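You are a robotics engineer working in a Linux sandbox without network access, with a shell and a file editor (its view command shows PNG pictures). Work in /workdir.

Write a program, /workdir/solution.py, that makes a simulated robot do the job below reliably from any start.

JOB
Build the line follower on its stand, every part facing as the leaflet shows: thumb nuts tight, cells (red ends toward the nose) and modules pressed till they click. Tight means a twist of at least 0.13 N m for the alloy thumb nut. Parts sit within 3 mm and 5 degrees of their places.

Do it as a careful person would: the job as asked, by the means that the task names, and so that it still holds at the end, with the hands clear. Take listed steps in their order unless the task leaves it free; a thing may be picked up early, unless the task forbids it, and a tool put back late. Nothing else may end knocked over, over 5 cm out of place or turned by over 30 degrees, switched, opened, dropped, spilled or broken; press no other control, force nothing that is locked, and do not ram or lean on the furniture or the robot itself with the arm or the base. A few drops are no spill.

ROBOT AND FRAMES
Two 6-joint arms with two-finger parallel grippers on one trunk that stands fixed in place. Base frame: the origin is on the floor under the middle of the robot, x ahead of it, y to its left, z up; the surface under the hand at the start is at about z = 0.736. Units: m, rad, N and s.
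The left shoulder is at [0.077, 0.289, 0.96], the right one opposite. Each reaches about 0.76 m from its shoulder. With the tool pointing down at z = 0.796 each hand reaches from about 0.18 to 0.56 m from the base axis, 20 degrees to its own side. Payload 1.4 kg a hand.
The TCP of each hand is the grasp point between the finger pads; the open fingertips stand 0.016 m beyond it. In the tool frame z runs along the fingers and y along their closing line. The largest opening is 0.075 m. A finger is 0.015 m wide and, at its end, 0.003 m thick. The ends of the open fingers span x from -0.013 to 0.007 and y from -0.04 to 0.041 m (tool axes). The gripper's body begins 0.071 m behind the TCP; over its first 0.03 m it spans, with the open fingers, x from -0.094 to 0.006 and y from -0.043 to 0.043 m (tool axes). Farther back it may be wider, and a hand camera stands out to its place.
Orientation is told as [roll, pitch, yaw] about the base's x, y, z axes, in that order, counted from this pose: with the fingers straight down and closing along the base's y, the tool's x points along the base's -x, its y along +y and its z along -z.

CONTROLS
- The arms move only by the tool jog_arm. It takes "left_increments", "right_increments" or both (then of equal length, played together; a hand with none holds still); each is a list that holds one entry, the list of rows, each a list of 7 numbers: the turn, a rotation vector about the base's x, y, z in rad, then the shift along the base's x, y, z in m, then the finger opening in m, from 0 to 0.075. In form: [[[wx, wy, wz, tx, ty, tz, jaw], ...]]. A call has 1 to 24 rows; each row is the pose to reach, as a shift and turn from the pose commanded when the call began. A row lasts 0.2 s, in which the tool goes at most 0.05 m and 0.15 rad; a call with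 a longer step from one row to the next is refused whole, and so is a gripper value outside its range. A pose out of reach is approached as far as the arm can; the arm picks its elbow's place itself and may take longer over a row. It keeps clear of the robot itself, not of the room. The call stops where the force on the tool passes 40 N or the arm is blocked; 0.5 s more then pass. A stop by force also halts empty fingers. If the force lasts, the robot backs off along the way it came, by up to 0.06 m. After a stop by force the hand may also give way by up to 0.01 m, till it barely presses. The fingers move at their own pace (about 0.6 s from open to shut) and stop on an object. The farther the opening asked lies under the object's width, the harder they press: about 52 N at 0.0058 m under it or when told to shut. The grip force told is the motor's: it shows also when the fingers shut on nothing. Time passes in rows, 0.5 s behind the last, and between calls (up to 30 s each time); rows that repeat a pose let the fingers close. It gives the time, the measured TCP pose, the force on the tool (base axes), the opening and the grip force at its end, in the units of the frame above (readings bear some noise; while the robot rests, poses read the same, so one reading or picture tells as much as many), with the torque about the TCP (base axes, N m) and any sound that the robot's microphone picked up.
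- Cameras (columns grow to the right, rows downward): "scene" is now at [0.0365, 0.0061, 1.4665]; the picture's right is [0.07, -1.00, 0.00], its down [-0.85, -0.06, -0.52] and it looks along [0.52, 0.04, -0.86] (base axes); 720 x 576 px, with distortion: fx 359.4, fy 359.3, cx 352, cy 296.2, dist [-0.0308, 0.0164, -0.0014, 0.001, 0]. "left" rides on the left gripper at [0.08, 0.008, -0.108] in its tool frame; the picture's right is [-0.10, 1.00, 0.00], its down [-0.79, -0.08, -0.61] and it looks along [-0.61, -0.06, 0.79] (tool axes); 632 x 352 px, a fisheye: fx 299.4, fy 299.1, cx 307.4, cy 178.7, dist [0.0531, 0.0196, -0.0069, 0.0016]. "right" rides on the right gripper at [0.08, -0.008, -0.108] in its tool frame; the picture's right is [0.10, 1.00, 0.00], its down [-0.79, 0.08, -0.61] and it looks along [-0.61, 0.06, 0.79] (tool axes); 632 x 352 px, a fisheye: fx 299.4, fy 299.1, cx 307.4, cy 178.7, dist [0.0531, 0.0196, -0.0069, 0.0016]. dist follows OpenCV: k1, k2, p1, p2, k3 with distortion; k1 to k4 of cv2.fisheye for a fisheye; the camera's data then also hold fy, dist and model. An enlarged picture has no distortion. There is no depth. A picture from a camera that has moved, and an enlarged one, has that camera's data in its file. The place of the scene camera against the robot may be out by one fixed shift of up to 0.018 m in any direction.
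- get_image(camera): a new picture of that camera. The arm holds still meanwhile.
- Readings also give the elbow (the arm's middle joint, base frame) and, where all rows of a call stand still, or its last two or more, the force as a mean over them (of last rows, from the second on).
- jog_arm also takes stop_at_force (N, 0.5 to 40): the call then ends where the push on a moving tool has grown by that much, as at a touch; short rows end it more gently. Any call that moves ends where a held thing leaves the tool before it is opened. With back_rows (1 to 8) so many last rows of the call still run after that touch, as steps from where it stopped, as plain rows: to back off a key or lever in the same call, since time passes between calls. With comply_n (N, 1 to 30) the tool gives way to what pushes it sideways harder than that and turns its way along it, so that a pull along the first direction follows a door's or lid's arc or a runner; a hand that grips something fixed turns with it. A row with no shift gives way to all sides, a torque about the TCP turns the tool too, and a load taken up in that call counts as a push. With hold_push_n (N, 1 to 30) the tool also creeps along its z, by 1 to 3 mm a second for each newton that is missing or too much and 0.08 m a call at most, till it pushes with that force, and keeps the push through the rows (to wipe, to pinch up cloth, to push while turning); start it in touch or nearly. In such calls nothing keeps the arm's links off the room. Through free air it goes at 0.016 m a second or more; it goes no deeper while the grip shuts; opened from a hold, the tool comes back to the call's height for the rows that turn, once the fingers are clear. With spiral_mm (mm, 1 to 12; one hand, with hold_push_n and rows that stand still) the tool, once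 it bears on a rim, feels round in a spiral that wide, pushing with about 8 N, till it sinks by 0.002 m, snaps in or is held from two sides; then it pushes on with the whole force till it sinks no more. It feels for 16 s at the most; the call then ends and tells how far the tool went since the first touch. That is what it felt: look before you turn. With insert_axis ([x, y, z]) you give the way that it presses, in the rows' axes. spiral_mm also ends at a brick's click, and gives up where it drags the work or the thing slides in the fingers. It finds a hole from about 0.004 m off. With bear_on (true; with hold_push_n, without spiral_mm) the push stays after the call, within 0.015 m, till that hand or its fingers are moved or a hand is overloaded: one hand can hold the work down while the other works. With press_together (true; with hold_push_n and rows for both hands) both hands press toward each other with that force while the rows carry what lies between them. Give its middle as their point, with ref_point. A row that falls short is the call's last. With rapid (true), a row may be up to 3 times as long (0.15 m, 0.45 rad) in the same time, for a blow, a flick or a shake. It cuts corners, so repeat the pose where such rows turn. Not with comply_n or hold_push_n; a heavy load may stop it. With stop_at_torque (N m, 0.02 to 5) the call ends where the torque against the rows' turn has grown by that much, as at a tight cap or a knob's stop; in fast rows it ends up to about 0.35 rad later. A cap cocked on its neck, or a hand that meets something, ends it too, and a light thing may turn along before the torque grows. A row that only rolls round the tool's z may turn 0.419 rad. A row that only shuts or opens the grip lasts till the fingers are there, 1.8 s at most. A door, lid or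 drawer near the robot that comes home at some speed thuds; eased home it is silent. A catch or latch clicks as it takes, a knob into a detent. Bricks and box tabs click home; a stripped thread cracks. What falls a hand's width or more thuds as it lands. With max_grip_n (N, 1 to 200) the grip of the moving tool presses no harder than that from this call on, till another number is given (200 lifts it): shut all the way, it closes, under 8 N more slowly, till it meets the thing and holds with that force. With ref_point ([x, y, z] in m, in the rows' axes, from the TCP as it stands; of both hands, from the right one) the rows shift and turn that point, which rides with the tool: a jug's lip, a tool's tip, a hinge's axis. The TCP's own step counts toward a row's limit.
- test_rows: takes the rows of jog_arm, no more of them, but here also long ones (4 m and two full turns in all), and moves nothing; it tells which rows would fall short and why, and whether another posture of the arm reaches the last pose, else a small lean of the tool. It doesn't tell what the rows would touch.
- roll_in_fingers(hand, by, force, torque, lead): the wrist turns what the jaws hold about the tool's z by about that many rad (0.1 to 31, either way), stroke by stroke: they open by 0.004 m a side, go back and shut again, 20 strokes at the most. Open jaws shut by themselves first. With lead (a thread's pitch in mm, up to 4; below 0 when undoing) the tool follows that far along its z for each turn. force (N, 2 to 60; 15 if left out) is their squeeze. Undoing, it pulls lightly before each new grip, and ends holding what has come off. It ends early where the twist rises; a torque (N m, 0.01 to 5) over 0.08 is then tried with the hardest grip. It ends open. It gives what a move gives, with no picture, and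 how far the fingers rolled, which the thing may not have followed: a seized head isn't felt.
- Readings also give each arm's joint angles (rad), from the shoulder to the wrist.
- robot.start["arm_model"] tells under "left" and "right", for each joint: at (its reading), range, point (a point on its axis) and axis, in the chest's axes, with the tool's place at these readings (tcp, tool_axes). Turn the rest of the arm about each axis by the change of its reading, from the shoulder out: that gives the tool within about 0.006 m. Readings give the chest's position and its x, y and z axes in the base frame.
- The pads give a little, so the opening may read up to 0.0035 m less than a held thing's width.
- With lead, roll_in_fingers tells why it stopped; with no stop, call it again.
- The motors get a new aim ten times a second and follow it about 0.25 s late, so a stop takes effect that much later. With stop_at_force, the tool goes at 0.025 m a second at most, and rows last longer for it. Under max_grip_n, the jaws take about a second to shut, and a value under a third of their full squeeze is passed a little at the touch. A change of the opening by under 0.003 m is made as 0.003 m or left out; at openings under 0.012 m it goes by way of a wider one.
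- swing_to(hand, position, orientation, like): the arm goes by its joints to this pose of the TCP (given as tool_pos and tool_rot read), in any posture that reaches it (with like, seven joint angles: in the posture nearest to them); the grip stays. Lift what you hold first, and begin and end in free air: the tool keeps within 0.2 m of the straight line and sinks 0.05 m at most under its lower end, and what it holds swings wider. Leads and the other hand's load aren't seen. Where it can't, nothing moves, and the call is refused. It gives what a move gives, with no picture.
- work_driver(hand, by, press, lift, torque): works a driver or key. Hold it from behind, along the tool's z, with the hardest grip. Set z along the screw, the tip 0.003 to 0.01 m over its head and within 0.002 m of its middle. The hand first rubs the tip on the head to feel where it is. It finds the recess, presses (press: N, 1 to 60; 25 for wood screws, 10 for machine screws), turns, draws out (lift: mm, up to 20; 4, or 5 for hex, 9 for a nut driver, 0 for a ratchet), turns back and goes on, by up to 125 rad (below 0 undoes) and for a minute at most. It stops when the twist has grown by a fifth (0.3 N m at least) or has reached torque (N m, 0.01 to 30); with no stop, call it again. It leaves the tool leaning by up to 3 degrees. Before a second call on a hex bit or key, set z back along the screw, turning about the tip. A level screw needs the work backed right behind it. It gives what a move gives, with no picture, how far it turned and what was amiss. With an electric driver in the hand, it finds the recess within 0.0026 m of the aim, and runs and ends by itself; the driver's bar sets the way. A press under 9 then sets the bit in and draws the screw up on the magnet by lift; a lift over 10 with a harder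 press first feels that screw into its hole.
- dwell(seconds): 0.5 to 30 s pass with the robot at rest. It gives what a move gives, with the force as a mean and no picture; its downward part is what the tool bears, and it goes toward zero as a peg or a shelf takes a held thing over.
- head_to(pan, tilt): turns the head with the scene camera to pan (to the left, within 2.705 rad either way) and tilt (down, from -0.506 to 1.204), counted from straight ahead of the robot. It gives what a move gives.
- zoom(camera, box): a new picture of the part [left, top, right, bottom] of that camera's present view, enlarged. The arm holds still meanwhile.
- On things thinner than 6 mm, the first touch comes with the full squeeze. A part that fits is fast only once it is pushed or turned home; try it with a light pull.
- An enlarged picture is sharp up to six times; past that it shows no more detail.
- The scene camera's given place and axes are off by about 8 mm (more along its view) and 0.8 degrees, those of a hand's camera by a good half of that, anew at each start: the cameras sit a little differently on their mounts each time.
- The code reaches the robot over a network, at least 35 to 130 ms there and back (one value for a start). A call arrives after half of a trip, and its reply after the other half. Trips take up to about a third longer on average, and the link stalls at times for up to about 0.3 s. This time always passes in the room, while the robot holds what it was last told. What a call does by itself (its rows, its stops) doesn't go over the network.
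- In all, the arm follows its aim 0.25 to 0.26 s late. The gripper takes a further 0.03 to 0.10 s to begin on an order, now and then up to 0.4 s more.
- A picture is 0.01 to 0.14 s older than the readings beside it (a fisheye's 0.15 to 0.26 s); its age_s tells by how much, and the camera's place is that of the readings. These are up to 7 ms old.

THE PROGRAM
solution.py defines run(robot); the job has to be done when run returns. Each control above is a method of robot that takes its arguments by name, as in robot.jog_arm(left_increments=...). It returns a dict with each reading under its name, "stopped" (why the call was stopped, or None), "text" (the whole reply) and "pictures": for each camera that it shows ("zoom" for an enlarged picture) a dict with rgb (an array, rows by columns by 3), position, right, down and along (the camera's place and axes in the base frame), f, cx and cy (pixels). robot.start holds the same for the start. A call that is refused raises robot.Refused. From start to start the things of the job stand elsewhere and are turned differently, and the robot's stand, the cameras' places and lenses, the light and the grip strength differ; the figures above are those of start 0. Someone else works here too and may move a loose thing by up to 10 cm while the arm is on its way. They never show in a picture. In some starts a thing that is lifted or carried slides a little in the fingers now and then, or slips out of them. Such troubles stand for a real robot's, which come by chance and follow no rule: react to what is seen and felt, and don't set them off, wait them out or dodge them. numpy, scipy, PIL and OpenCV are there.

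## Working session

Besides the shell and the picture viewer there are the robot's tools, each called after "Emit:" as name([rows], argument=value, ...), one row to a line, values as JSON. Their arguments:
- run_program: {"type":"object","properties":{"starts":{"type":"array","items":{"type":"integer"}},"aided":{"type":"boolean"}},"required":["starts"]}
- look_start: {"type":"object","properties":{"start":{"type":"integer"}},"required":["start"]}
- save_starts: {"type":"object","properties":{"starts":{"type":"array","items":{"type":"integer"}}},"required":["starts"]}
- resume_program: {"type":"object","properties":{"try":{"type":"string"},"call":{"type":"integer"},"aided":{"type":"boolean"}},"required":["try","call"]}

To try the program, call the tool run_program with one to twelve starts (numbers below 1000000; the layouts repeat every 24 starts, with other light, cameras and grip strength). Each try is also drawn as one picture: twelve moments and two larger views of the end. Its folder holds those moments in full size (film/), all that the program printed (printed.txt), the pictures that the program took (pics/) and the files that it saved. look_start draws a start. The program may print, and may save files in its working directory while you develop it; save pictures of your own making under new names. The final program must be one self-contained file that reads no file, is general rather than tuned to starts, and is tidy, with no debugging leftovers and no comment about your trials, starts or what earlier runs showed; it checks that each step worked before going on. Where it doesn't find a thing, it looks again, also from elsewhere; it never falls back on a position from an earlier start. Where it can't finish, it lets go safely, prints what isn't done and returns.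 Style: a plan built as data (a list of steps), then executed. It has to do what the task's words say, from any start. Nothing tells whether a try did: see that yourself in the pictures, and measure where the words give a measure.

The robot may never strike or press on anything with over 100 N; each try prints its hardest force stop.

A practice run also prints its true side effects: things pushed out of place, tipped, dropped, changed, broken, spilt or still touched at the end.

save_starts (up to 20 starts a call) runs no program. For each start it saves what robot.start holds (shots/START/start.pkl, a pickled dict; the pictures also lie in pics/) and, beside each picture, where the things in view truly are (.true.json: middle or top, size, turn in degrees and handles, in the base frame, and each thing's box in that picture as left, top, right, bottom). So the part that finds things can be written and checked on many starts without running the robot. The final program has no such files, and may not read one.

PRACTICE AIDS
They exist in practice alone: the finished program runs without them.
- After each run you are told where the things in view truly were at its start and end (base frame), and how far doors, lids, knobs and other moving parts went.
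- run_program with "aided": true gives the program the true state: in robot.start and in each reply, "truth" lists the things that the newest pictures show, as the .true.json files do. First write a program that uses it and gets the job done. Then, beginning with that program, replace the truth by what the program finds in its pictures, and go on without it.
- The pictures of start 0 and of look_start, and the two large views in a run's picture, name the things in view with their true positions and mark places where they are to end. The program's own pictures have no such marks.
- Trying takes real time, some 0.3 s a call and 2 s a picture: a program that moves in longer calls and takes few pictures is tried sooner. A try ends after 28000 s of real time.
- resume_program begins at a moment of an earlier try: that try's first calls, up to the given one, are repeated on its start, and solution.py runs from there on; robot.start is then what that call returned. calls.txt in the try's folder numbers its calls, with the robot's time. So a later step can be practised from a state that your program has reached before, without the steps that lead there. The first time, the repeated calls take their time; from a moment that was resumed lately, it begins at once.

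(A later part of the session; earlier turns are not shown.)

```bash
cd /workdir/dev; cat src/h_world.py src/i_search.py src/j_grips.py
```

```text
# ----------------------------------------------------------------------------
# What is known of the bench, and getting about above it
# ----------------------------------------------------------------------------

FOLDED = np.array([0.3, -0.5, 0.2, 1.4, 0, 0])


@dataclass(eq=False)
class Part:
    kind: str
    pose: np.ndarray
    fitted: bool = False
    on_rest: bool = False

    @property
    def solid(self):
        return SOLIDS[self.kind]

    @property
    def body(self):
        return self.solid, self.pose

    @property
    def middle(self):
        return apply(self.pose, self.solid.middle)


class Workshop:
    """The two hands and the parts that lie about or are fitted; a held part belongs to its hand."""

    def __init__(self, robot):
        self.robot = robot
        board, match = find_board(robot.zoom(camera="scene", box=[0, 0, 720, 576])["pictures"]["zoom"])
        say('board', match, fmt(difference(board, true_board(robot.truth + robot.start['truth']))) if robot.truth else '')  #D
        self.hands = [Hand(robot, name, board) for name in ("left", "right")]
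        self.fixtures = [(BENCH, np.eye(4)), (CHASSIS, np.eye(4))]
        self.room = [(WALLS, np.eye(4)), (PLINTH, inverse(board))]
        self.ground = Terrain(self.fixtures + self.room)
        self.parts = [Part(kind, pose, on_rest=True) for kind, pose in RESTS]
        self.lost = [Part(kind, None) for kind in LOOSE]

    def landmarks(self, without=None):
        return self.fixtures + [part.body for part in self.parts if (part.fitted or part.on_rest) and part is not without]

    def clutter(self, without=None):
        return [part.body for part in self.parts if not (part.fitted or part.on_rest) and part is not without]

    def look(self, hand, point, width):
        """A view round a point, with its camera's pose corrected by the landmarks in it."""
        view = hand.view(point, width)
        before = hand.pose  #D
        fit = hand.orient(view, self.landmarks(), self.clutter() + self.room)
        say('look', fit.match, int(fit.support), fmt(difference(hand.pose, before)))  #D
        snap('look', view, self.landmarks(), self.clutter() + hand.bodies())  #D
        return view

    def terrain(self, without=None):
        return Terrain([part.body for part in self.parts if part is not without], self.ground)

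    def other(self, hand):
        return self.hands[hand is self.hands[0]]

    def folded(self, hand):
        return FOLDED * [hand.side, 1, 1, 1, 1, 1]

    def headroom(self, hand, q, terrain):
        """How far a hand, its load and its arm stay from everything, with margins fit for travel."""
        calibration, other = hand.calibration, self.other(hand)
        tool, spine = calibration.modelled(q), arm_spine(calibration, q)
        points = [opened(FINGERTIPS[::3], hand.jaw), opened(FINGER_ROOTS[::3], hand.jaw), HAND_BODY[::2]]
        if hand.held:
            points.append(apply(hand.hold, skin(hand.held.solid, 0.015)))
        points = apply(tool, np.vstack(points))
        theirs = np.vstack([arm_spine(other.calibration, other.q), apply(other.pose, [[0, 0, -0.02], [0.08, 0, -0.11]])])
        ours = np.concatenate([spine, points[..., ::12, :]], axis=-2)
        apart = np.linalg.norm(ours[..., None, :] - theirs, axis=-1).min((-1, -2)) - 0.11
        return np.minimum.reduce([terrain.clearance(points, 14), apart,
                                  terrain.clearance(spine, ARM_RADIUS + 10) - ARM_RADIUS * MM])

    def way_up(self, hand, q, terrain):
        """Joint angles, from these straight up until the hand is above its surroundings."""
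        pose = hand.calibration.pose(q)
        path = np.array([q] + [hand.joints(shift(z=0.015 * k) @ pose) for k in range(1, 7)])
        possible = np.all((path > JOINT_LOW - [0, 0, 0.1, 0, 0, 0]) & (path < JOINT_HIGH), axis=1)
        path = path[:1 + np.cumprod(possible[1:]).sum()]
        return list(path[:1 + np.argmax(np.minimum(self.headroom(hand, path, terrain), 0.008) - 1e-4 * np.arange(len(path)))])

    def route(self, hand, start, end, terrain):
        """The shortest clear one of many arched ways between two postures, as a function of the share gone."""
        random = np.random.default_rng(0)
        lift = np.linalg.lstsq(jacobian((start + end) / 2, forward((start + end) / 2)[:3, 3])[3:, :4], UP, rcond=0.05)[0]
        bulges = [np.r_[lift * height, 0, 0] for height in np.arange(0, 0.2, 0.02)]
        bulges += [(self.folded(hand) - (start + end) / 2) * random.random() * [0, 1, 1, 1, 1, 0]
                   + random.normal(0, 0.15, 6) for _ in range(200)]

        def way(bulge, shares):
            arch = np.sqrt(np.sin(np.pi * np.clip(shares, 0, 1))) * np.minimum(1, 8 * np.minimum(shares, 1 - shares))
            return start + np.outer(shares, end - start) + np.outer(arch, bulge)

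        first, last = (self.headroom(hand, q, terrain) for q in (start, end))
        for bulge in sorted(bulges, key=norm):
            q = way(bulge, np.linspace(0, 1, 41))
            at = forward(q)[:, :3, 3]
            needed = np.minimum.reduce([first + 0.2 * np.linalg.norm(at - at[0], axis=1), np.full(len(q), 0.02),
                                        last + 0.2 * np.linalg.norm(at - at[-1], axis=1)]) - 0.003
            allowed = (np.all(q > np.minimum.reduce([JOINT_LOW, start, end]) - 1e-6)
                       and np.all(q < np.maximum.reduce([JOINT_HIGH, start, end]) + 1e-6))
            if allowed and np.all(self.headroom(hand, q, terrain) > needed):
                return partial(way, bulge)
        raise Trouble(f"the {hand.hand} hand finds no clear way")

    def travel(self, hand, q):
        """Take a hand to a posture: up out of any nook, over, and down into the new one."""
        other = self.other(hand)
        if norm(other.q - self.folded(other)) > 0.3 and norm(q - self.folded(hand)) > 0.3:
            self.travel(other, self.folded(other))
        terrain = self.terrain()
        near = difference(hand.calibration.pose(q), hand.pose)
        if norm(near[3:5]) < 0.004 and norm(near[:3]) < 0.06:
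            path = hand.line(hand.calibration.pose(q), 0.012)
        else:
            up, down = self.way_up(hand, hand.q, terrain), self.way_up(hand, q, terrain)[::-1]
            way = self.route(hand, up[-1], down[0], terrain)
            shares = np.linspace(0, 1, 101)
            poses = forward(way(shares))
            steps = np.linalg.norm(difference(poses[1:], poses[:-1]).reshape(-1, 2, 3), axis=2) / [0.3, 0.06]
            gone = np.r_[0, np.cumsum(steps.max(1) + 1e-6)]
            eased = (1 - np.cos(np.linspace(0, np.pi, int(1.3 * gone[-1]) + 4)[1:])) / 2
            path = [*up[1:], *way(np.interp(eased * gone[-1], gone, shares)), *down[len(down) == 1:]]
        reply = hand.follow(path, rapid=True)
        say('travel', hand.hand, len(path), 'to', hand.pose[:3, 3] / MM, 'miss', fmt(difference(hand.pose, hand.calibration.pose(q))), reply['stopped'])  #D
        if reply["stopped"]:
            raise Trouble(f"the {hand.hand} hand was stopped on its way: {reply['stopped']}")

    def viewpoint(self, point, distance, hands, slant=0.0, shun=()):
        """A hand and a posture whose camera looks down on a point, from another side than the shunned places."""
        turns = np.array([rot_z(azimuth) @ rot_x(np.pi - tilt) @ rot_z(roll) @ rot_x(-0.42)
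                          for azimuth in np.arange(12) * np.pi / 6 for tilt in np.radians([8, 20, 32, 44])
                          for roll in np.arange(12) * np.pi / 6])
        sights = turns @ rot_x(0.42)[:, 2]
        cameras = frame(turns, point - distance * sights)
        terrain, choices = self.terrain(), []
        for hand in hands:
            q = hand.calibration.rough_joints(cameras @ inverse(hand.mount))
            cost = 3 * np.abs(np.arccos(-sights[:, 2]) - slant) + 0.15 * np.abs(q - hand.q).max(1) + strain(q)
            for place in shun:
                cost += 2 * np.exp(-np.sum((sights - unit(point - place)) ** 2, axis=1) / 0.4 ** 2)
            margin = 0.015 + 3 * np.sqrt(hand.calibration.doubt(hand.q)[5, 5])
            good = np.flatnonzero(strain(q) < 1)
            good = good[self.headroom(hand, q[good], terrain) > min(margin, 0.06)]
            choices += [(cost[k], hand, q[k]) for k in good]
        if not choices:
            raise Trouble("no camera can be brought to look there")
        return min(choices, key=lambda choice: choice[0])[1:]
# ----------------------------------------------------------------------------
# Searching for parts
# ----------------------------------------------------------------------------

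SEARCH_GRID = np.mgrid[-0.58:0.585:0.01, -0.34:0.285:0.01, 0:0.005:0.01][..., 0].transpose(1, 2, 0)
SURVEY_DISTANCE = 0.29


def study(shop, hand, place, kinds, width, part=None):
    """Take a close view of a place and tell what lies there; a known part is first tried where it should be."""
    view = hand.view(place, width)
    others = shop.landmarks(part) + [known.body for known in shop.parts if known is not part and not known.fitted
                                     and not known.on_rest] + hand.bodies()
    scale = max(2, round(view.f * MM / norm(place - view.pose[:3, 3])))
    novelty, terrain = Novelty(view, others, scale, 15), shop.terrain(part)
    findings = [] if part is None else [examine(novelty, others, part.kind, part.pose, terrain)]
    if part is None or not (part.on_rest and findings[0].match > 0.55):
        findings += identify(novelty, others, place, kinds, terrain)
    best = max(findings, key=lambda found: found.worth * (1.06 if part and found is findings[0] else 1), default=None)
    say('study', place / MM, [(f.kind[:4], int(np.degrees(np.arccos(np.clip(f.pose[2, 2], -1, 1)))), int(f.evidence), int(f.area), round(float(f.match), 2)) for f in ([best] + findings[:3] if best else [])])  #D
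    snap('study', view, [(SOLIDS[best.kind], best.pose)] if best else others, others)  #D
    if best is None or not best.sound:
        return None, view
    if best.kind == "buzzer":
        best.pose = turned_buzzer(view, best.pose, others)[0]
    return best, view


def turned_buzzer(view, pose, others):
    """A buzzer looks alike after a quarter turn but for its strips: its true pose, and whether this view tells."""
    across, along = strip_gap(view, pose, others)
    say('strips', across, along)  #D
    wrong = across > along + 0.06 if across else 0 != along < 0.04
    return (pose @ frame(rot_z(np.pi / 2)) if wrong else pose), bool(across or along)


def take_stock(shop, hand, view):
    """Find lost parts among the things that stand out in a wide view; gives the cells of the search grid it covers."""
    novelty = Novelty(view, shop.landmarks() + shop.clutter() + shop.room + hand.bodies(), 2, 8)

    def in_sight(points):
        x, y, z = np.moveaxis(apply(inverse(view.pose), points), -1, 0)
        return (np.abs(x) < 0.85 * z) & (y > -1.4 * z) & (np.linalg.norm(points - view.pose[:3, 3], axis=-1) < 0.42)

    for _, spot in novelty.spots()[:16]:
        known = any(np.min(np.linalg.norm(apply(part.pose, outer_points(part.kind))[:, :2] - spot[:2], axis=1)) < 0.012
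                    for part in shop.parts)
        if not shop.lost or known or not in_sight(spot):
            continue
        kinds = {part.kind for part in shop.lost + shop.parts if not (part.fitted or part.on_rest)}
        found, _ = study(shop, hand, spot, sorted(kinds), 0.2 if "deck" in kinds else 0.1)
        for part in [part for part in shop.lost if found and part.kind == found.kind][:1]:
            part.pose = found.pose
            shop.lost.remove(part)
            shop.parts.append(part)
    open_ground = cv2.erode((novelty.depth > 0.15).astype(np.uint8), np.ones((9, 9))) > 0
    pixels = view.project(SEARCH_GRID + [0, 0, 0.005])
    at = tuple(np.clip(pixels / 2, 0, np.array(novelty.shape[::-1]) - 1).astype(int).T[::-1].transpose(0, 2, 1))
    unhidden = np.linalg.norm(novelty.points[at] - SEARCH_GRID, axis=-1) < 0.03
    return view.inside(pixels, 10) & open_ground[at] & unhidden & in_sight(SEARCH_GRID)


def survey(shop, hand, q, point):
    hand.jaw = 0.015
    shop.travel(hand, q)
    return take_stock(shop, hand, shop.look(hand, point, 0.66))


def search(shop, first_views=()):
    """Look, from ever new places, where lost parts are likeliest to be, until all are found."""
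    free = within_reach(SEARCH_GRID) & (Terrain([], shop.ground).height(SEARCH_GRID) < 0.01)
    x, y = SEARCH_GRID[..., 0], SEARCH_GRID[..., 1]
    hope = np.where((np.abs(x) < 0.51) & (y > -0.29) & (y < 0.18), 1.0, 0.15)
    for part in shop.lost:
        if part.pose is not None:
            hope += 20 * np.exp(-np.sum((SEARCH_GRID - part.middle)[..., :2] ** 2, axis=-1) / 0.11 ** 2)
    hope, cameras = hope * free, []
    for hand, point in first_views:
        hope[survey(shop, hand, shop.viewpoint(point, SURVEY_DISTANCE, [hand])[1], point)] *= 0.05
    for turn in range(16):
        if not shop.lost:
            return
        point = SEARCH_GRID[np.unravel_index(np.argmax(cv2.GaussianBlur(hope, (0, 0), 5) * free), hope.shape)]
        hope *= 1 - 0.5 * np.exp(-np.sum((SEARCH_GRID - point) ** 2, axis=-1) / 0.06 ** 2)
        try:
            hand, q = shop.viewpoint(point, SURVEY_DISTANCE - 0.05 * (turn > 5), shop.hands, 0.4 * (turn > 5), cameras)
        except Trouble:
            continue
        hope[survey(shop, hand, q, point)] *= 0.05
        cameras = cameras[-3:] + [hand.camera[:3, 3]]
    if shop.lost:
        raise Trouble("not found: " + ", ".join(part.kind for part in shop.lost))


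def lose(shop, part):
    if part in shop.parts:
        shop.parts.remove(part)
    part.on_rest = part.fitted = False
    shop.lost.append(part)


def check_on(shop, hand, part):
    """Look at a part that a hand hovers over; it counts as lost if it is not there."""
    wide = shop.look(hand, part.middle, 0.4)
    found, view = study(shop, hand, part.middle, [part.kind], norm(part.solid.high - part.solid.low) + 0.05, part)
    if found:
        part.pose = found.pose
    else:
        lose(shop, part)
        take_stock(shop, hand, wide)
# ----------------------------------------------------------------------------
# Ways to grip the parts, and journeys from where they lie to where they belong
# ----------------------------------------------------------------------------


@dataclass(frozen=True)
class Pinch:
    """Two opposite faces of a part (mm): where they lie along an axis, and, in the other two axes,
    the rectangle that the pads can bear on and the places for the fingertips, each with a cost."""
    axis: int
    faces: tuple
    patch: tuple
    anchors: tuple


def board_pinches(width, length):
    def anchors(half):
        return (0, 9.3, 0), (-0.4 * half, 9.3, 0.4), (0.4 * half, 9.3, 0.4)
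    return [Pinch(0, (-width / 2, width / 2), (-length / 2, length / 2, 8.5, 10.1), anchors(min(length, 28) / 2)),
            Pinch(1, (-length / 2, length / 2), (-width / 2, width / 2, 8.5, 10.1), anchors(width / 2))]


PINCHES = {
    "line sensor": board_pinches(16, 24), "buzzer": board_pinches(16, 16), "driver": board_pinches(20, 28),
    "controller": [board_pinches(18, 45)[0], Pinch(1, (-23.5, 22.5), (-4, 4, 8.5, 11), ((0, 9.7, 1),))],
    "range sensor": [Pinch(1, (-22.5, 22.5), (3.1, 4.7, 10.1, 30.9), ((3.9, 16, 0), (3.9, 20.5, 0), (3.9, 25, 0.3))),
                     Pinch(0, (-8.2, 4.7), (7, 19, 15, 26), ((11, 20.5, 1.5),)),
                     Pinch(0, (-8.2, 4.7), (-19, -7, 15, 26), ((-11, 20.5, 1.5),))],
    "thumb nut": [Pinch(0, (-8.9, 8.9), (0, 0, 3, 12), ((0, 7.5, 0), (0, 5, 0.1), (0, 10, 0.1)))],
    "cell": [Pinch(1, (-9, 9), (-25, 25, 0, 0), ((0, 0, 0),))],
    "drive unit": [Pinch(0, (-12.3, 12.3), (-50, -2, 0, 0), ((-36, 0, 0),)),
                   Pinch(0, (-30, 30), (-64.5, -58.5, 0, 0), ((-61.5, 0, 0),)),
                   Pinch(1, (-65.5, -57.5), (-10, 10, 15, 28), ((0, 22, 0),))],
    "clamp bar": [Pinch(0, (-9, 9), (-42, 42, 0, 6), ((0, 3, 0), *[(y, 3, abs(y) / 60) for y in (-28, -20, 20, 28)]))],
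    "deck": [Pinch(1, (-29, 29), (-74, 74, 0, 3), ((0, 1.5, 0), (-20, 1.5, 0.6), (20, 1.5, 0.6)))],
}
ROOMS = ((8 * MM, 0.0), (5 * MM, 0.3), (2.5 * MM, 1.2))
STOP_COST = 4.0


@dataclass
class Grips:
    """Poses of the tool in a part's frame."""
    poses: np.ndarray
    widths: np.ndarray
    costs: np.ndarray


def pierces(solid, points):
    """Whether any of some points (..., n, 3) is inside a solid."""
    return np.any([np.any(np.all(points @ solid.planes[a:b, :3].T < solid.planes[a:b, 3], axis=-1), axis=-1)
                   for a, b in zip(solid.plane_at, solid.plane_at[1:])], axis=0)


@cache
def grips_of(kind):
    poses, widths, costs = [], [], []
    for pinch in PINCHES[kind]:
        closing, flat = np.eye(3)[pinch.axis], np.delete(np.eye(3), pinch.axis, 0)
        middle, width = closing * np.mean(pinch.faces) * MM, np.ptp(pinch.faces) * MM
        u0, u1, v0, v1 = pinch.patch
        patch = np.mgrid[u0:u1 + 0.1:0.5, v0:v1 + 0.1:0.5].reshape(2, -1).T * MM @ flat + middle
        for angle, side, (u, v, cost) in itertools.product(np.arange(36) * 10 * DEG, SIDES, pinch.anchors):
            along = -np.array([np.sin(angle), np.cos(angle)]) @ flat
            R = np.c_[np.cross(side * closing, along), side * closing, along]
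            least = np.inf
            for past in (0, 2, 4.5, 8):
                pose = frame(R, np.array([u, v]) * MM @ flat + middle - R @ [-MM, 0, (15.5 - past) * MM])
                x, _, z = apply(inverse(pose), patch).T / MM
                on_pad = (z < 14.3) & (z > -8) & (x < 5.5) & (x > -5.3 + 0.82 * (z - 14.7))
                length = np.sqrt(12 * (x[on_pad].var() + z[on_pad].var())) if on_pad.any() else 0
                deep = 15.5 - z[on_pad].min() if on_pad.any() else 0
                total = cost + 7 / max(length, 0.1) + 3 / max(deep, 0.1)
                if length > 4 and deep > 3 and total < least - 0.05:
                    least = total
                    poses, widths, costs = poses + [pose], widths + [width], costs + [total]
    poses, widths, costs = np.array(poses), np.array(widths), np.array(costs)
    fingers = opened(np.vstack([FINGERTIPS, FINGER_ROOTS]), widths + 0.002)
    free = ~(pierces(SOLIDS[kind], apply(poses, fingers)) | pierces(SOLIDS[kind], apply(poses, HAND_BODY + 0.004 * UP)))
    return Grips(poses[free], widths[free], costs[free])


def holds(hand, kind, pose, grips, terrain, leeway=0.0):
    """For each likeness of a pose (rows) and each grip (columns): what it costs to hold the part there
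    (infinite where it cannot be done), and how far the fingers may open."""
    tools = (pose @ SYMMETRIES[kind])[:, None] @ grips.poses
    costs, openings = np.full(tools.shape[:2], np.inf), np.zeros(tools.shape[:2])
    at = np.array(np.nonzero((tools[..., 2, 2] < -0.45) & (np.abs(tools[..., 2, 1]) < 0.62)))
    at = at[:, terrain.clearance(apply(tools[tuple(at)], HAND_BODY[-32:]), 7) > 0.004 - 3 * leeway]
    q = hand.calibration.rough_joints(tools[tuple(at)] + np.multiply.outer([0, 0.03], shift(z=1) - np.eye(4))[:, None])
    effort = strain(q, 50 * leeway).max(0)
    at, q, effort = at[:, effort < 1], q[0, effort < 1], effort[effort < 1]
    if not len(q):
        return costs, openings
    tool, width = tools[tuple(at)], grips.widths[at[1]]
    body = terrain.clearance(apply(tool, HAND_BODY), 7) - 0.004 + 3 * leeway
    body = np.minimum(body, terrain.clearance(arm_spine(hand.calibration, q), ARM_RADIUS + 5) - ARM_RADIUS * MM + 10 * leeway)
    cost = (3 * effort ** 2 + (np.arccos(-tool[:, 2, 2]) / 0.8) ** 2 + 3 * tool[:, 2, 1] ** 2
            + np.where(body > 0, np.clip(1 - body / 0.01, 0, 1), np.inf))
    tips = terrain.clearance(apply(tool, opened(FINGERTIPS, width + 0.001)))
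    for room, price in ROOMS[::-1]:
        opening = np.minimum(width + 2 * room, OPEN)
        tips = np.minimum(tips, terrain.clearance(apply(tool, opened(FINGERTIPS, opening)), 0 if leeway else 1))
        roots = terrain.clearance(apply(tool, opened(FINGER_ROOTS, opening)), 2 if leeway else 3)
        total = cost + price + np.where(np.minimum(tips, roots - MM) > 0.4 * MM - leeway, np.clip(1 - tips / 0.002, 0, 2), np.inf)
        better = total < costs[tuple(at)]
        costs[tuple(at[:, better])], openings[tuple(at[:, better])] = total[better], opening[better]
    return costs, openings


def free_places(kind, terrain):
    """A few places before the chassis where a part can be put down, with level ground and room round them."""
    radius = int(np.max(np.linalg.norm(SOLIDS[kind].corners - SOLIDS[kind].middle, axis=1)) / MM) + 8
    cells = np.mgrid[-0.3:0.31:0.01, -0.31:-0.04:0.01, 0:0.005:0.01].reshape(3, -1).T
    level = np.where(over_board(cells), 0, TABLE)
    to_edge = np.abs(cells[:, 1] - BOARD_LOW[1]) / MM
    cost = np.where((to_edge > radius) & (terrain.height(cells, radius) < level + MM), 0.0, np.inf)
    for reach, price in ((25, 1.0), (50, 0.5)):
        cost += price * np.clip((terrain.height(cells, radius + reach) - level) / 0.02, 0, 1.5)
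    places = []
    for x in (0.02, 0.17, -0.15):
        best = np.argmin(cost + np.linalg.norm(cells - [x, -0.19, 0], axis=1) / 0.08)
        if np.isfinite(cost[best]):
            places.append(cells[best])
            cost[np.linalg.norm(cells - cells[best], axis=1) < 0.06] = np.inf
    return places


class Journey:
    """The cheapest way to bring a part to its goal, with as many stops on the bench for a new grip as it takes."""

    def __init__(self, shop, part, goal):
        self.hands, self.part, self.terrain = shop.hands, part, shop.terrain(part)
        self.grips, self.stops, self.remaining = grips_of(part.kind), [goal], np.zeros(1)
        self.onward = {hand: self.costs(hand, goal).min(0) + self.grips.costs for hand in self.hands}

    def costs(self, hand, pose):
        return holds(hand, self.part.kind, pose, self.grips, self.terrain)[0]

    def chart(self):
        """Work out what the rest of the journey costs from each way of lying at each free place."""
        kind = self.part.kind
        for place in free_places(kind, self.terrain):
            for R, firm in stances(kind):
                same = sum(norm(R @ S[:3, :3] @ R.T @ UP - UP) < 0.01 for S in SYMMETRIES[kind])
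                self.stops += [lying(kind, rot_z(yaw) @ R, place, self.terrain)
                               for yaw in np.arange(0, 2 * np.pi / same - 0.01, 30 * DEG) if firm]
        tables = {hand: np.array([self.costs(hand, stop).min(0) for stop in self.stops]) for hand in self.hands}
        self.remaining = np.r_[0, np.full(len(self.stops) - 1, np.inf)]
        for _ in range(4):
            self.remaining[1:] = STOP_COST + np.min([(tables[hand][1:] + self.onward[hand]).min(1) for hand in self.hands], 0)
            self.onward = {hand: (tables[hand] + self.remaining[:, None]).min(0) + self.grips.costs for hand in self.hands}

    def best_start(self):
        """The cost of the journey from where the part lies, and the hand, grip, width and opening to begin with."""
        choices = []
        for hand in self.hands:
            costs, openings = holds(hand, self.part.kind, self.part.pose, self.grips, self.terrain)
            likeness, k = np.unravel_index(np.argmin(costs + self.onward[hand]), costs.shape)
            choices.append((costs[likeness, k] + self.onward[hand][k], hand,
                            SYMMETRIES[self.part.kind][likeness] @ self.grips.poses[k], self.grips.widths[k],
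                            openings[likeness, k]))
        return min(choices, key=lambda choice: choice[0])

    def start(self):
        if self.best_start()[0] > STOP_COST + 3 and len(self.stops) == 1:
            self.chart()
        cost, *start = self.best_start()
        if not np.isfinite(cost):
            raise Trouble(f"there is no way to grip the {self.part.kind}")
        say('start', self.part.kind, cost, start[0].hand, 'width', start[2] / MM, start[3] / MM, 'along', (self.part.pose @ start[1])[:3, 2], 'tip', apply(start[1], np.array([0, 0, .016])) / MM, len(self.stops))  #D
        return start

    def next_stop(self, hand):
        """Where the hand takes the part as it holds it now: the pose, whether it is the goal, and how far to open."""
        grip, best = Grips(inverse(hand.hold)[None], np.array([hand.width]), np.zeros(1)), (np.inf,)
        for k in np.argsort(self.remaining):
            if self.remaining[k] >= best[0]:
                break
            costs, openings = holds(hand, self.part.kind, self.stops[k], grip, self.terrain, 1.5 * MM)
            likeness = np.argmin(costs)
            if costs.min() + self.remaining[k] < best[0]:
                best = (costs.min() + self.remaining[k], self.stops[k] @ SYMMETRIES[self.part.kind][likeness], k == 0,
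                        openings[likeness, 0])
        if len(best) == 1 and len(self.stops) == 1:
            self.chart()
            return self.next_stop(hand)
        if len(best) == 1:
            raise Trouble(f"there is no place to put the {self.part.kind} down")
        say('stop', best[0], best[2], apply(best[1], self.part.solid.middle) / MM, 'tilt', np.degrees(np.arccos(np.clip(best[1][2, 2], -1, 1))), 'along', (best[1] @ inverse(hand.hold))[:3, 2], best[3] / MM)  #D
        return best[1:]
```

```bash
cd /workdir/dev; cat harness.py build.py L ed.py u4.py z1.py; cat y0.py
```

```text
# ---- dev harness ----
import pickle, time, traceback, base64, zlib
np.set_printoptions(precision=2, suppress=True, linewidth=200)
KINDS = {'drive unit': 'drive unit', 'clamp bar': 'clamp bar', 'upper deck': 'deck', 'lithium cell': 'cell', 'line sensor': 'line sensor',
         'alloy thumb nut': 'thumb nut', 'controller board': 'controller', 'driver module': 'driver', 'buzzer module': 'buzzer', 'range sensor': 'range sensor', 'robot chassis': 'chassis', 'robot board': 'chassis'}
class Rec:
    def __init__(s, robot):
        s.robot = robot; s.start = robot.start; s.Refused = robot.Refused; s.log = []; s.truth = robot.start.get('truth', []); s.calls = 0; s.npic = 0; s.t = 0; s.add('start', {}, robot.start)
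    def add(s, n, k, r):
        e = {a: b for a, b in r.items() if a != 'pictures'}
        e['pictures'] = {c: {a: b for a, b in p.items() if a != 'rgb'} for c, p in r.get('pictures', {}).items()}
        s.log.append((n, k, e, time.time())); s.t = r.get('time', s.t)
        if r.get('truth'): s.truth = r['truth']
    def __getattr__(s, n):
        if n.startswith('__'): raise AttributeError(n)
        def f(**k):
            r = getattr(s.robot, n)(**k); s.calls += 1; s.add(n, k, r)
            return r
        return f
LOG = open('log.txt', 'w'); SHOTS = []
def say(*a, show=False):
    line = ' '.join(str(np.round(x, 2)) if isinstance(x, (float, np.ndarray, np.floating)) else str(x) for x in a)
    LOG.write(f'[{REC.calls} {REC.t:.0f}s] ' + line + '\n'); LOG.flush()
    if show: print(line)
def fmt(d): return np.r_[d[:3] / DEG, d[3:] / MM]
def true_board(truth):
    dk = [x for x in truth if x['name'] == 'upper deck'][0]; bar = [x for x in truth if x['name'] == 'clamp bar'][0]
    a = np.array(dk['centre']); v = a - bar['centre']; R = rot_z(np.arctan2(v[1], v[0]) - np.radians(7.28)); return frame(R, a - R @ [.2712, .065, .0165])
def snap(tag, view, bodies, others=()):
    line = outline(view, list(bodies), list(others), 3)
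    im = np.clip(view.rgb[:, :, ::-1] * (120 / view.level), 0, 255).astype('u1')
    for u in np.round(line.pixels).astype(int): im[u[1], u[0]] = (0, 255, 0)
    cv2.imwrite(f's{REC.calls:04d}_{tag}.jpg', im, [1, 90])
def checkpoint(name, state):
    class P(pickle.Pickler):
        def persistent_id(s, o):
            if o is REC: return 'robot'
            for k, v in SOLIDS.items():
                if o is v: return k
            if o is CHASSIS: return 'CHASSIS'
    with open(f'cp_{REC.calls:04d}_{name}.pkl', 'wb') as f: P(f).dump(state)
def restore(blob):
    import io
    class U(pickle.Unpickler):
        def persistent_load(s, k): return REC if k == 'robot' else CHASSIS if k == 'CHASSIS' else SOLIDS[k]
        def find_class(s, m, n): return globals()[n] if n in globals() and isinstance(globals()[n], type) and not m.startswith('numpy') else super().find_class(m, n)
    return U(io.BytesIO(zlib.decompress(base64.b64decode(blob)))).load()
def run(robot):
    global REC
    REC = Rec(robot); REC.calls = FIRST_CALL
    import sys, types
    me = sys.modules.setdefault(__name__, types.ModuleType(__name__))
    for k, v in list(globals().items()):
        if isinstance(v, type) and not hasattr(me, k): setattr(me, k, v)
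    t0 = time.time()
    try: experiment(REC)
    except Exception: print(traceback.format_exc()[-1200:]); LOG.write(traceback.format_exc())
    print('calls', REC.calls, 'sim', round(REC.t), 'real', round(time.time() - t0))
    pickle.dump(REC.log, open('log.pkl', 'wb')); LOG.close()
import sys,glob,base64,zlib,os,re
s='\n\n'.join(open(f).read().rstrip()+'\n' for f in sorted(glob.glob('/workdir/dev/src/*.py')))
args=sys.argv[1:]
if args:
    s=s.replace('\ndef run(robot):','\ndef real_run(robot):')
    s+=open('/workdir/dev/harness.py').read();first=0;blob=None
    for a in args:
        if a.endswith('.pkl'):
            first=int(re.search(r'cp_(\d+)_',a).group(1));blob=base64.b64encode(zlib.compress(open(a,'rb').read())).decode();print('resume',a.split('/')[-2],first)
        else: s+='\n'+open('/workdir/dev/'+a).read()
    s+=f'\nFIRST_CALL={first}\nBLOB={blob!r}\n'
if not args: s=''.join(l for l in s.splitlines(True) if not l.rstrip().endswith('#D'))
open('/workdir/solution.py','w').write(s);compile(s,'solution.py','exec')
#!/bin/bash
# L run [filter]
cat /workdir/runs/$1*/log.txt | sed 's/  */ /g; s/np.float64//g; s/array//g; s/\.\([0-9]\)[0-9]\{8,\}/.\1/g; s/\[ /[/g; s/ \]/]/g' | cut -c1-${2:-260}
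def sub(f,*pairs):
    p='/workdir/dev/'+(f if '/' in f or f.startswith(('harness','z')) else 'src/'+f);s=open(p).read()
    for a,b in zip(pairs[::2],pairs[1::2]):
        assert s.count(a)==1,(f,s.count(a),a[:70]);s=s.replace(a,b)
    open(p,'w').write(s)
def block(f,a,b,new):
    p='/workdir/dev/src/'+f;s=open(p).read();i=s.index(a);k=s.index(b,i) if b else len(s)
    open(p,'w').write(s[:i]+new+s[k:])
from sv import *
from r1 import board
def say(*a,**k): pass
class FH:
    def __init__(s,name,B): s.hand=name;s.side=1 if name=='left' else -1;s.calibration=Calibration(inverse(B)@shift(.06,.3*s.side,.96))
def fake(s):
    B=board(s);w=Workshop.__new__(Workshop);w.hands=[FH(h,B) for h in('left','right')];w.fixtures=[(BENCH,np.eye(4)),(CHASSIS,np.eye(4))];w.room=[(WALLS,np.eye(4)),(PLINTH,inverse(B))]
    w.ground=Terrain(w.fixtures+w.room);w.parts=[Part(k,p,on_rest=True) for k,p in RESTS];return w
def mm(x,y,z,yaw=0): return frame(rot_z(yaw),np.array([x,y,z])*MM)
GOALS=[('drive unit',mm(114,-8.4,36.5)),('drive unit',mm(114,8.4,36.5,np.pi)),('clamp bar',mm(114,0,48.8)),('thumb nut',mm(114,0,54.8)),('cell',mm(12.25,17.5,35)),('cell',mm(12.25,-17.5,35)),('deck',mm(12,0,54)),('thumb nut',mm(-48,0,57)),('thumb nut',mm(72,0,57)),('buzzer',mm(-19,0,59.5)),('driver',mm(10,0,59.5)),('controller',mm(41,0,59.5)),('range sensor',mm(-78.1,0,26.5)),('line sensor',mm(-114.1,29,26.5)),('line sensor',mm(-114.1,-29,26.5))]
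if __name__=='__main__':
  t0=time.time();print({k:len(grips_of(k).poses) for k in SOLIDS},time.time()-t0)
  for s in range(24):
    w=fake(s);o=[]
    for k,g in GOALS:
        part=next((p for p in w.parts if p.kind==k and not p.fitted),None) or Part(k,None)
        J=Journey(w,part,g);c=min(J.onward[h].min() for h in w.hands)
        if part.pose is not None:
            src=min((J.costs(h,part.pose)+J.grips.costs).min() for h in w.hands);o.append('%.1f/%.1f/%.0f'%(src,c,J.best_start()[0]))
        else: o.append('%.1f'%c);w.parts.append(part)
        part.pose=g;part.fitted=True
    print(s,*o)
def experiment(robot):
    w = Workshop(robot); true = true_board(robot.truth + robot.start['truth']); shots = []; things = {}
    def keep(tag, H, v): shots.append(dict(tag=tag, hand=H.hand, call=REC.calls, pose=v.pose, f=v.f, centre=v.centre, tool=H.pose, gap=H.gap, png=cv2.imencode('.png', v.rgb)[1]))
    for H in w.hands:
        H.learn_mount(); H.jaw = 0.02
    for H in w.hands:
        for x, y in ((.15, -.15), (.15, .07), (.4, .07), (.4, -.15)):
            p = np.array([-x * H.side, y, 0])
            _, q = w.viewpoint(p, .29, [H]); w.travel(H, q)
            v = H.view(p, .66); before = H.pose
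            f = H.orient(v, w.fixtures + [a.body for a in w.parts], w.room); say('orient', f.match, f.support, fmt(difference(H.pose, before)), 'cam', v.pose[:3, 3] / MM); keep('wide', H, v)
            for t in robot.truth:
                c = apply(inverse(true), np.array(t['centre'])); k = KINDS[t['name']]
                e = things.setdefault(tuple(t['centre']), dict(t, kind=k, at=c, n=0))
                d = apply(inverse(H.camera), c)
                if k in ('chassis', 'drive unit', 'clamp bar', 'deck') or e['n'] >= 2 or norm((c - p)[:2]) > .2 or abs(d[1] / d[2]) > .9: continue
                e['n'] += 1; keep('close', H, H.view(c, .1)); shots[-1]['of'] = tuple(t['centre'])
    pickle.dump(dict(shots=shots, things=things, true=true, room=w.room[1][1]), open('survey.pkl', 'wb'))
@dataclass(eq=False)
class Part:
    kind: str
    pose: np.ndarray
    @property
    def solid(self): return CHASSIS if self.kind == 'chassis' else SOLIDS[self.kind]
    @property
    def body(self): return (self.solid, self.pose)
    @property
    def middle(self): return apply(self.pose, self.solid.middle)
def tool_at(p, yaw=0., lean=0., roll=0.):
    # yaw 0: closing along B x, camera toward -y; lean>0: fingers point toward +y
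    return frame(rot_z(yaw) @ rot_x(lean) @ rot_y(roll) @ rot_z(np.pi / 2) @ TOOL_DOWN, p)
class W: pass
def start_world(robot, names=('right',)):
    w = W(); w.robot = robot
    pic = robot.zoom(camera='scene', box=[0, 0, 720, 576])['pictures']['zoom']
    w.board, m = find_board(pic); w.true = true_board(robot.truth + robot.start['truth']); say('board', m, fmt(difference(w.board, w.true)))
    w.hands = {h: Hand(robot, h, w.board) for h in ('left', 'right')}
    w.chassis = Part('chassis', np.eye(4)); w.fixed = [Part(k, p) for k, p in RESTS]; w.loose = []
    seen = set()
    for t in robot.truth + robot.start['truth']:
        k = KINDS[t['name']]
        if k in ('chassis', 'drive unit', 'clamp bar', 'deck') or tuple(t['centre']) in seen: continue
        seen.add(tuple(t['centre'])); R = w.true[:3, :3].T @ rot_z(t['yaw'] * DEG)
        if k == 'range sensor': R = R @ rot_y(-90 * DEG)
        w.loose.append(Part(k, frame(R, apply(inverse(w.true), np.array(t['centre'])) - R @ SOLIDS[k].middle)))
    for h in names:
        H = w.hands[h]; H.learn_mount(); say('mount', fmt(difference(H.mount, H.told_mount)))
        s = -H.side
        for p, yaw, lean in (((.2 * s, -.15, .2), 0, .3), ((.05 * s, -.1, .15), .3 * s, .3), ((.28 * s, -.05, .12), -.3 * s, .1), ((.1 * s, -.02, .11), 0, 0)):
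            go(H, tool_at(p, yaw, lean), jaw=OPEN); look(w, H, wide=True)
    return w
def marks(w, but=()): return [(BENCH, np.eye(4)), w.chassis.body] + [p.body for p in w.fixed if p not in but]
def clutter(w, but=()): return [p.body for p in w.loose if p not in but]
def look(w, H, wide=False, tag='look'):
    before = H.pose
    v = H.view(apply(H.camera, np.array([0, -.02, .2])), .4 if wide else .25)
    f = H.orient(v, marks(w), clutter(w)); say(tag, f.match, f.support, fmt(difference(H.pose, before)))
    snap(tag, v, marks(w), clutter(w) + H.bodies()); return v
def go(H, T, jaw=None, step=.04, rest=1, **k):
    if jaw is not None: H.jaw = jaw
    q = H.joints(T)
    if np.any(q < JOINT_LOW) or np.any(q > JOINT_HIGH): raise Trouble(f'reach {q}')
    r = H.follow(H.line(T, step), rest=rest, **k)
    if r['stopped']: say('STOPPED', r['stopped'], show=True)
    return r
def refit(w, H, v, part, prior, reaches=(24, 12, 5, 3)):
    others = marks(w, [part]) + clutter(w, [part]) + H.bodies(v.pose @ inverse(H.mount))
    fits = [fit_edges([v], [part.body], others, part.middle, prior, reaches, s, spacing=4) for s in [None] + [t for _, t in search_shift(v, [part.body], others, 40)]]
    f = max(fits, key=lambda f: f.match)
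    old = part.pose; part.pose = f.motion @ part.pose; say('refit', part.kind, f.match, fmt(twist_of(f.motion, part.middle))); snap('refit', v, [part.body], others); return f
def see_held(w, H, v, loose=1.):
    T = v.pose @ inverse(H.mount); P = T @ H.hold; R6 = np.kron(np.eye(2), T[:3, :3])
    prior = R6 @ stiffness(np.array([.7, 3 * loose, .7]) * DEG, np.array([1.5 * loose, .4, 1.0 * loose]) * MM) @ R6.T
    others = marks(w) + clutter(w) + [(gripper(H.gap), T)]; piv = apply(P, H.held.solid.middle)
    f = fit_edges([v], [(H.held.solid, P)], others, piv, prior, (20, 10, 5, 3) if loose >= 1 else (6, 3), spacing=4)
    new = inverse(T) @ f.motion @ P; say('held', f.match, fmt(R6.T @ twist_of(f.motion, piv)), 'sd', fmt(np.sqrt(np.diag(R6.T @ np.linalg.inv(f.certainty) @ R6)))); H.hold = new
    return f
def close_look(w, H, point, width=.12, loose=.5, tag='close'):
    v = H.view(point, width); before = H.pose
    f = H.orient(v, marks(w), clutter(w)); say('orient', f.match, f.support, fmt(difference(H.pose, before)))
    if H.held: see_held(w, H, v, loose)
    T = v.pose @ inverse(H.mount)
    snap(tag, v, marks(w) + H.bodies(T), clutter(w)); return v
def settle(H, T, tol=np.r_[[.012] * 3, .0004, .0004, .001], n=4):
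    for _ in range(n):
        miss = difference(T, H.pose)
        if np.all(np.abs(miss) < tol): break
        H.nudge(miss, H.pose[:3, 3], tol); say(' nudged', fmt(difference(H.pose, T)), H.trim.ravel() * 1e3)
    say('settled', fmt(difference(H.pose, T)))
def pick(w, H, part, G, opening, squeeze=0., **k):
    # G: tool pose in the part's frame
    T = part.pose @ G
    go(H, shift(z=max(0, .1 - H.pose[2, 3])) @ H.pose, jaw=opening)
    go(H, shift(z=.1 - T[2, 3]) @ T); go(H, shift(z=.035) @ T)
    look(w, H, True)
    v = H.view(part.middle, .09); refit(w, H, v, part, stiffness(np.array([.3, .3, 5]) * DEG, np.array([5, 5, .5]) * MM))
    T = part.pose @ G
    H.follow(H.line(shift(z=.01) @ T, .01)); H.follow(H.line(T, .0025), rest=1); say('at grip', fmt(difference(H.pose, T)))
    settle(H, T, np.r_[[.02] * 3, .0007, .0007, .001])
    H.hold = inverse(H.pose) @ part.pose
    r = H.grip(squeeze, **k); say('grip', H.gap * 1e3, r[H.hand + '_grasp_force'], fmt(difference(H.pose, T)))
    H.hold = shift(y=-(H.hold @ inverse(inverse(G)))[1, 3]) @ H.hold
    H.held = part
    for L in (w.loose, w.fixed):
        if part in L: L.remove(part)
    go(H, shift(z=.03) @ H.pose, step=.015)
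    v = H.view(apply(H.pose @ H.hold, part.solid.middle), .08); see_held(w, H, v); snap('held', v, H.bodies())
def grip_on(p, yaw=0., lean=0.): return tool_at(np.array(p) * MM, yaw, lean)
def hover(w, H, goal, height, n=3, tol=np.r_[[.01] * 3, .0004, .0004, .001], width=.12):
    T = lambda dz: shift(z=dz) @ goal @ inverse(H.hold)
    top = max(T(height + .03)[2, 3], .11)
    go(H, shift(z=max(0, top - H.pose[2, 3])) @ H.pose); go(H, T(top - T(0)[2, 3])); go(H, T(height + .015))
    close_look(w, H, apply(goal, H.held.solid.middle), .16, 1.)
    H.follow(H.line(T(height), .003), rest=1); say('hover', fmt(difference(H.pose, T(height))))
    for k in range(n):
        close_look(w, H, apply(goal, H.held.solid.middle), width)
        miss = difference(T(height), H.pose); say('miss', fmt(miss))
        if np.all(np.abs(miss) < tol): break
        settle(H, T(height), tol)
def report(H, goal, r, tag=''):
    say(tag, 'part', fmt(difference(H.pose @ H.hold, goal)), 'F', H.force, 'gap', H.gap * 1e3, r['stopped'], '|', ' / '.join(l for l in r['text'].split('\n') if not l.startswith(('left', 'right', 'time', 'chest', 'head'))))
def truth_of(w, kind, near):
    c = [(apply(inverse(w.true), np.array(t['centre'])) * 1e3, t['yaw'] - np.degrees(np.arctan2(w.true[1, 0], w.true[0, 0])), t['tilt']) for t in REC.truth if KINDS[t['name']] == kind]
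    return min(c, key=lambda x: norm(x[0] - near * 1e3)) if c else None
def nearest(w, kind, p): return min((x for x in w.loose if x.kind == kind), key=lambda x: norm(x.middle[:2] - p))
def text(r): return ' / '.join(l for l in r['text'].split('\n') if not l.startswith(('left', 'right', 'time', 'chest', 'head')))
def load_aim(H, q, point, F):
    return H.calibration.jacobian(q, point)[3:].T @ F / MOTOR_STIFFNESS
def downward(H, q, point): return np.clip(np.linalg.solve(H.calibration.jacobian(q, point), [0, 0, 0, 0, 0, -1.]) * 2, -1, 1)
def press(H, point, n0, n1, rows=6, **k):
    q = H.q; d = downward(H, q, point)
    aims = [H.aim_for(q, d * min(1, n / 2)) + load_aim(H, q, point, np.array([0, 0, -n])) for n in np.linspace(n0, n1, rows + 1)[1:]]
    return H.send(aims + aims[-1:] * 2, **k)
```

```bash
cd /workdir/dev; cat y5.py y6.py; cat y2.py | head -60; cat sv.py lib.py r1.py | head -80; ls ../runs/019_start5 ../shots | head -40
```

```text
def experiment(robot):
    w = restore(BLOB); H = w.hands['right']; part = H.held
    goal = frame(p=(.072, 0, .068)); P = goal[:3, 3]
    r = H.follow(H.line(shift(z=-.0065) @ goal @ inverse(H.hold), .0015)); report(H, goal, r, 'down')
    H.grip(.03); H.held = None; z = .061
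    def T(a): return tool_at([.072, 0, z + .016], a, .26)
    def at(a): return H.joints(T(a))
    def aims_of(path, start):
        path = np.array(path); return list(H.aim_for(path, np.clip(np.diff(np.vstack([start, path]), axis=0) / 1e-3, -1, 1)))
    A, Bk = 1.9, -1.35
    say(at(A), at(Bk))
    H.follow([at(a) for a in np.linspace(0, Bk, 6)], rapid=True)
    for k in range(9):
        t0 = time.time()
        back = aims_of([at(a) for a in np.linspace(Bk, A, 9)[1:]], H.q); turn = aims_of([at(a) for a in np.linspace(A, Bk, 9)[1:]], at(A))
        aims = [H.aim] + back + back[-1:] * 2 + turn
        jaws = [.03] * (2 + len(back)) + [0.] * (1 + len(turn))
        r = H.send(aims, jaws, rapid=True); z -= (A - Bk) / 6.283 * .0008
        say(k, time.time() - t0, H.gap * 1e3, r['right_grasp_force'], 'end', fmt(difference(H.pose, T(Bk))), 'tq', r['right_wrist_torque'], H.force, text(r))
        if k % 2 == 0: v = H.view(P, .07); snap('roll', v, marks(w)); say('truth', truth_of(w, 'thumb nut', P))
    checkpoint('near', w)
    for k in range(8):
        back = aims_of([at(a) for a in np.linspace(Bk, A, 9)[1:]], H.q) if k == 0 else aims_of([at(a) for a in np.linspace(a1, A, 9)[1:]], H.q)
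        H.send([H.aim] + back + back[-1:] * 2, [.03] * (2 + len(back)) + [0.], rapid=True); t0 = H.reply['right_wrist_torque']
        r = H.send(aims_of([at(a) for a in np.linspace(A, Bk, 25)[1:]], at(A)), stop_at_torque=.12)
        a1 = np.arctan2(-H.pose[1, 1], -H.pose[0, 1]); z -= (A - a1) / 6.283 * .0008
        say('slow', k, a1, H.gap * 1e3, 'end', fmt(difference(H.pose, T(a1))), 'tq', t0, r['right_wrist_torque'], H.force, text(r))
        v = H.view(P, .07); snap('roll', v, marks(w)); say('truth', truth_of(w, 'thumb nut', P))
        if r['stopped']: break
    for tq in (0, .1, .15, .2, .25, .3, .35, .4, .5, .6, .8):
        q = H.q; J = H.calibration.jacobian(q, H.pose[:3, 3]); d = np.clip(np.linalg.solve(J, [0, 0, -1., 0, 0, 0]) * 3, -1, 1)
        r = H.send([H.aim_for(q, d) + J[2] * -tq / MOTOR_STIFFNESS] * 3)
        say('tq', tq, np.degrees(np.arctan2(-H.pose[1, 1], -H.pose[0, 1])), r['right_wrist_torque'], H.force, H.gap * 1e3, text(r))
        v = H.view(P, .07); say('truth', truth_of(w, 'thumb nut', P))
    H.grip(0.); H.grip(.03); v = H.view(P, .07); say('truth', truth_of(w, 'thumb nut', P)); snap('roll', v, marks(w))
def experiment(robot):
    w = restore(BLOB); H = w.hands['right']; P = np.array([.072, 0, .068]); z = .0575
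    def T(a): return tool_at([.072, 0, z + .016], a, .26)
    def at(a): return H.joints(T(a))
    def yaw(): return np.arctan2(-H.pose[1, 1], -H.pose[0, 1])
    def aims_of(path, start, push=0.):
        path = np.array(path); A = H.aim_for(path, np.clip(np.diff(np.vstack([start, path]), axis=0) / 1e-3, -1, 1))
        return [a + load_aim(H, q, P, np.array([0, 0, -push])) for a, q in zip(A, path)]
    def stroke(A, Bk):
        back = aims_of([at(a) for a in np.linspace(yaw(), A, 9)[1:]], H.q); turn = aims_of([at(a) for a in np.linspace(A, Bk, 9)[1:]], at(A), 1.5)
        r = H.send([H.aim] + back + back[-1:] * 2 + turn, [.03] * (2 + len(back)) + [0.] * (1 + len(turn)), rapid=True)
        v = H.view(P, .07); say('stroke', r['right_wrist_torque'], 'truth', truth_of(w, 'thumb nut', P), truth_of(w, 'chassis', P))
    stroke(1.9, -1.35); stroke(1.9, -1.35); stroke(1.6, -1.0)
    for rep in range(2):
        back = aims_of([at(a) for a in np.linspace(yaw(), .55, 6)[1:]], H.q); H.send([H.aim] + back + back[-1:], [.03] * (2 + len(back)), rapid=True)
        H.grip(0.); checkpoint('seat', w); last = H.q
        for a in np.arange(.5, -.55, -.05):
            r = H.send(aims_of([at(a)], at(a + .05), 2.) * 2)
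            J = H.calibration.jacobian(H.q, H.pose[:3, 3])
            H.rested = True; H.view(P, .07)
            say('a', a / DEG, 'tool', yaw() / DEG, 'lag', (H.aim - H.motors) * 1e3, r['right_wrist_torque'], H.force, H.gap * 1e3, 'truth', truth_of(w, 'thumb nut', P), text(r))
            if r['stopped']: return
    H.grip(0.); H.grip(.03); v = H.view(P, .07); say('truth', truth_of(w, 'thumb nut', P)); snap('roll', v, marks(w))
def experiment(robot):
    w = restore(BLOB); H = w.hands['right']; part = H.held
    goal = frame(rot_z(np.pi), (-.1141, -.029, .0265))
    go(H, shift(z=.014) @ H.pose, step=.005)
    rng = np.random.default_rng(0); q0 = H.q.copy(); D = []; H.trim[:] = 0
    for k in range(60):
        d = np.zeros(6); js = [k // 6] if k < 36 else rng.choice(6, 3, replace=False)
        for j in js: d[j] = rng.choice([-1, 1]) * rng.uniform(.002, .008) - .7 * (H.q - q0)[j]
        qa = H.q.copy(); aim = H.q + d + H.friction(H.q, np.sign(d))
        H.send([aim] * (1 + 2 * (k % 2))); qb = H.q.copy()
        v = H.view(goal[:3, 3] + [.03, .02, 0], .17); T0 = H.calibration.pose(H.q); v.pose = T0 @ H.mount
        f = fit_edges([v], marks(w), clutter(w) + H.bodies(T0), T0[:3, 3], stiffness(.02, .005), (16, 8, 4, 3, 3), spacing=4)
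        D.append(dict(d=d, qa=qa, aim=aim, qb=qb, q=H.q.copy(), T0=T0, T=inverse(f.motion) @ T0, match=f.match, J=H.calibration.jacobian(H.q, T0[:3, 3]), C=np.linalg.inv(f.certainty)))
    pickle.dump(D, open('D.pkl', 'wb'))
    hover(w, H, goal, .006, n=2)
    down = (H.calibration.foot[:3, :3].T @ [0, 0, -1.]).tolist()
    T = shift(z=-.001) @ goal @ inverse(H.hold)
    r = H.follow(H.line(T, .002)); report(H, goal, r, 'down')
    for n in (8, 14, 20, 28):
        r = robot.jog_arm(right_increments=[[[0, 0, 0, 0, 0, 0, 0.]] * 15], hold_push_n=n, insert_axis=down); H.take(r); report(H, goal, r, f'push {n}'); say(r['text'] if n == 8 else '')
        close_look(w, H, goal[:3, 3]); report(H, goal, r); say('truth', truth_of(w, 'line sensor', goal[:3, 3]))
from lib import *
def survey(s):
    d=pickle.load(open(f'../runs/019_start{s}/survey.pkl','rb'))
    for x in d['shots']:
        x['view']=View(dict(rgb=cv2.imdecode(x['png'],1),f=x['f'],cx=x['centre'][0]+.5,cy=x['centre'][1]+.5),x['pose'])
    return d
STARTS=[5,7,8,9,10,12,13,15,16,19,23]
def bgr(v): return np.clip(v.rgb[:,:,::-1]*(125/v.level),0,255).astype('u1')
import glob,json,pickle,time,sys,os
for _f in sorted(glob.glob('/workdir/dev/src/*.py')): exec(compile(open(_f).read(),_f,'exec'))
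from mont import mont
np.set_printoptions(precision=3,suppress=True,linewidth=200)
def load(f):
    p=json.load(open(f+'.json'));p['rgb']=cv2.imread(f+'.png')[:,:,::-1].copy();return p
def campose(p):
    U,_,V=np.linalg.svd(np.c_[p['right'],p['down'],p['along']]);return frame(U@V,p['position'])
def overlay(view,bodies,others=(),scale=2,crop=None,gain=None,spacing=3,col=(0,255,0)):
    line=outline(view,list(bodies),list(others),spacing)
    gain=gain or 130/view.level
    im=cv2.resize(np.clip(view.rgb[:,:,::-1]*gain,0,255).astype('u1'),None,fx=scale,fy=scale,interpolation=cv2.INTER_CUBIC)
    for u in np.round((line.pixels+.5)*scale-.5).astype(int): im[u[1],u[0]]=col; im[u[1],min(u[0]+1,im.shape[1]-1)]=col
    if crop is True and len(line.pixels):
        c=(line.pixels.min(0)+line.pixels.max(0))/2*scale;h=(np.ptp(line.pixels,axis=0).max()/2+12)*scale
        im=cv2.getRectSubPix(im,(int(2*h),int(2*h)),(float(int(c[0]))+.5,float(int(c[1]))+.5))
    elif crop not in (None,True): im=im[int(crop[1]*scale):int(crop[3]*scale),int(crop[0]*scale):int(crop[2]*scale)]
    return im
def render(view,bodies,step=1):
    u,v=np.meshgrid(np.arange(0,view.size[0],step),np.arange(0,view.size[1],step))
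    d,c,o=trace(view,bodies,np.c_[u.ravel(),v.ravel()].astype(float))
    return c.reshape(*u.shape,3)[:,:,::-1].astype('u1')
from pm import *
import x_base as xb
def truth(s):
    T={}
    for c in('scene','left','right'):
        t=json.load(open(f'../shots/{s}/pics/000_{c}.true.json'));t=t if isinstance(t,list) else t.get('things',t)
        for x in t: T[(x['name'],tuple(x.get('centre',x.get('middle'))))]=x
    return list(T.values())
def board(s):
    t=truth(s);dk=[x for x in t if x['name']=='upper deck'][0];bar=[x for x in t if x['name']=='clamp bar'][0]
    a=np.array(dk['centre']);v=a-bar['centre'];R=rot_z(np.arctan2(v[1],v[0])-np.radians(7.28));return frame(R,a-R@[.2712,.065,.0165])
if __name__=='__main__':
  for s in range(24):
    try: B=board(s)
    except IndexError: print(s,'?');continue
    Bi=inverse(B);out=[]
    for p in([.2712,.065,.022],[.012,0,.064],[-.078,0,.055]):
      for h in('left','right'):
        best=None
        for ro in range(0,46,3):
            for ph in sorted(range(-40,46,5),key=abs):
                for sg in(1,-1):
                    T=B@frame(rot_x(ro*DEG)@rot_y(ph*DEG)@rot_z((sg<0)*np.pi)@xb.R0,p);a=xb.ik(h,T)
                    if a is not None and a[2]>-1.15 and best is None: best=(ro,ph)
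            if best: break
        out.append(best)
    print(s,'L base',np.round(apply(Bi,[.06,.3,0])[:2],2),'R',np.round(apply(Bi,[.06,-.3,0])[:2],2),'deck pick',out[0:2],'place',out[2:4],'rng',out[4:])
../runs/019_start5:
calls.txt
film.png
log.pkl
log.txt
printed.txt
solution.py
survey.pkl

../shots:
0
1
10
1000
1001
11
12
13
14
15
16
17
18
19
2
20
21
22
23
24
25
26
27
28
29
3
30
31
4
48
```

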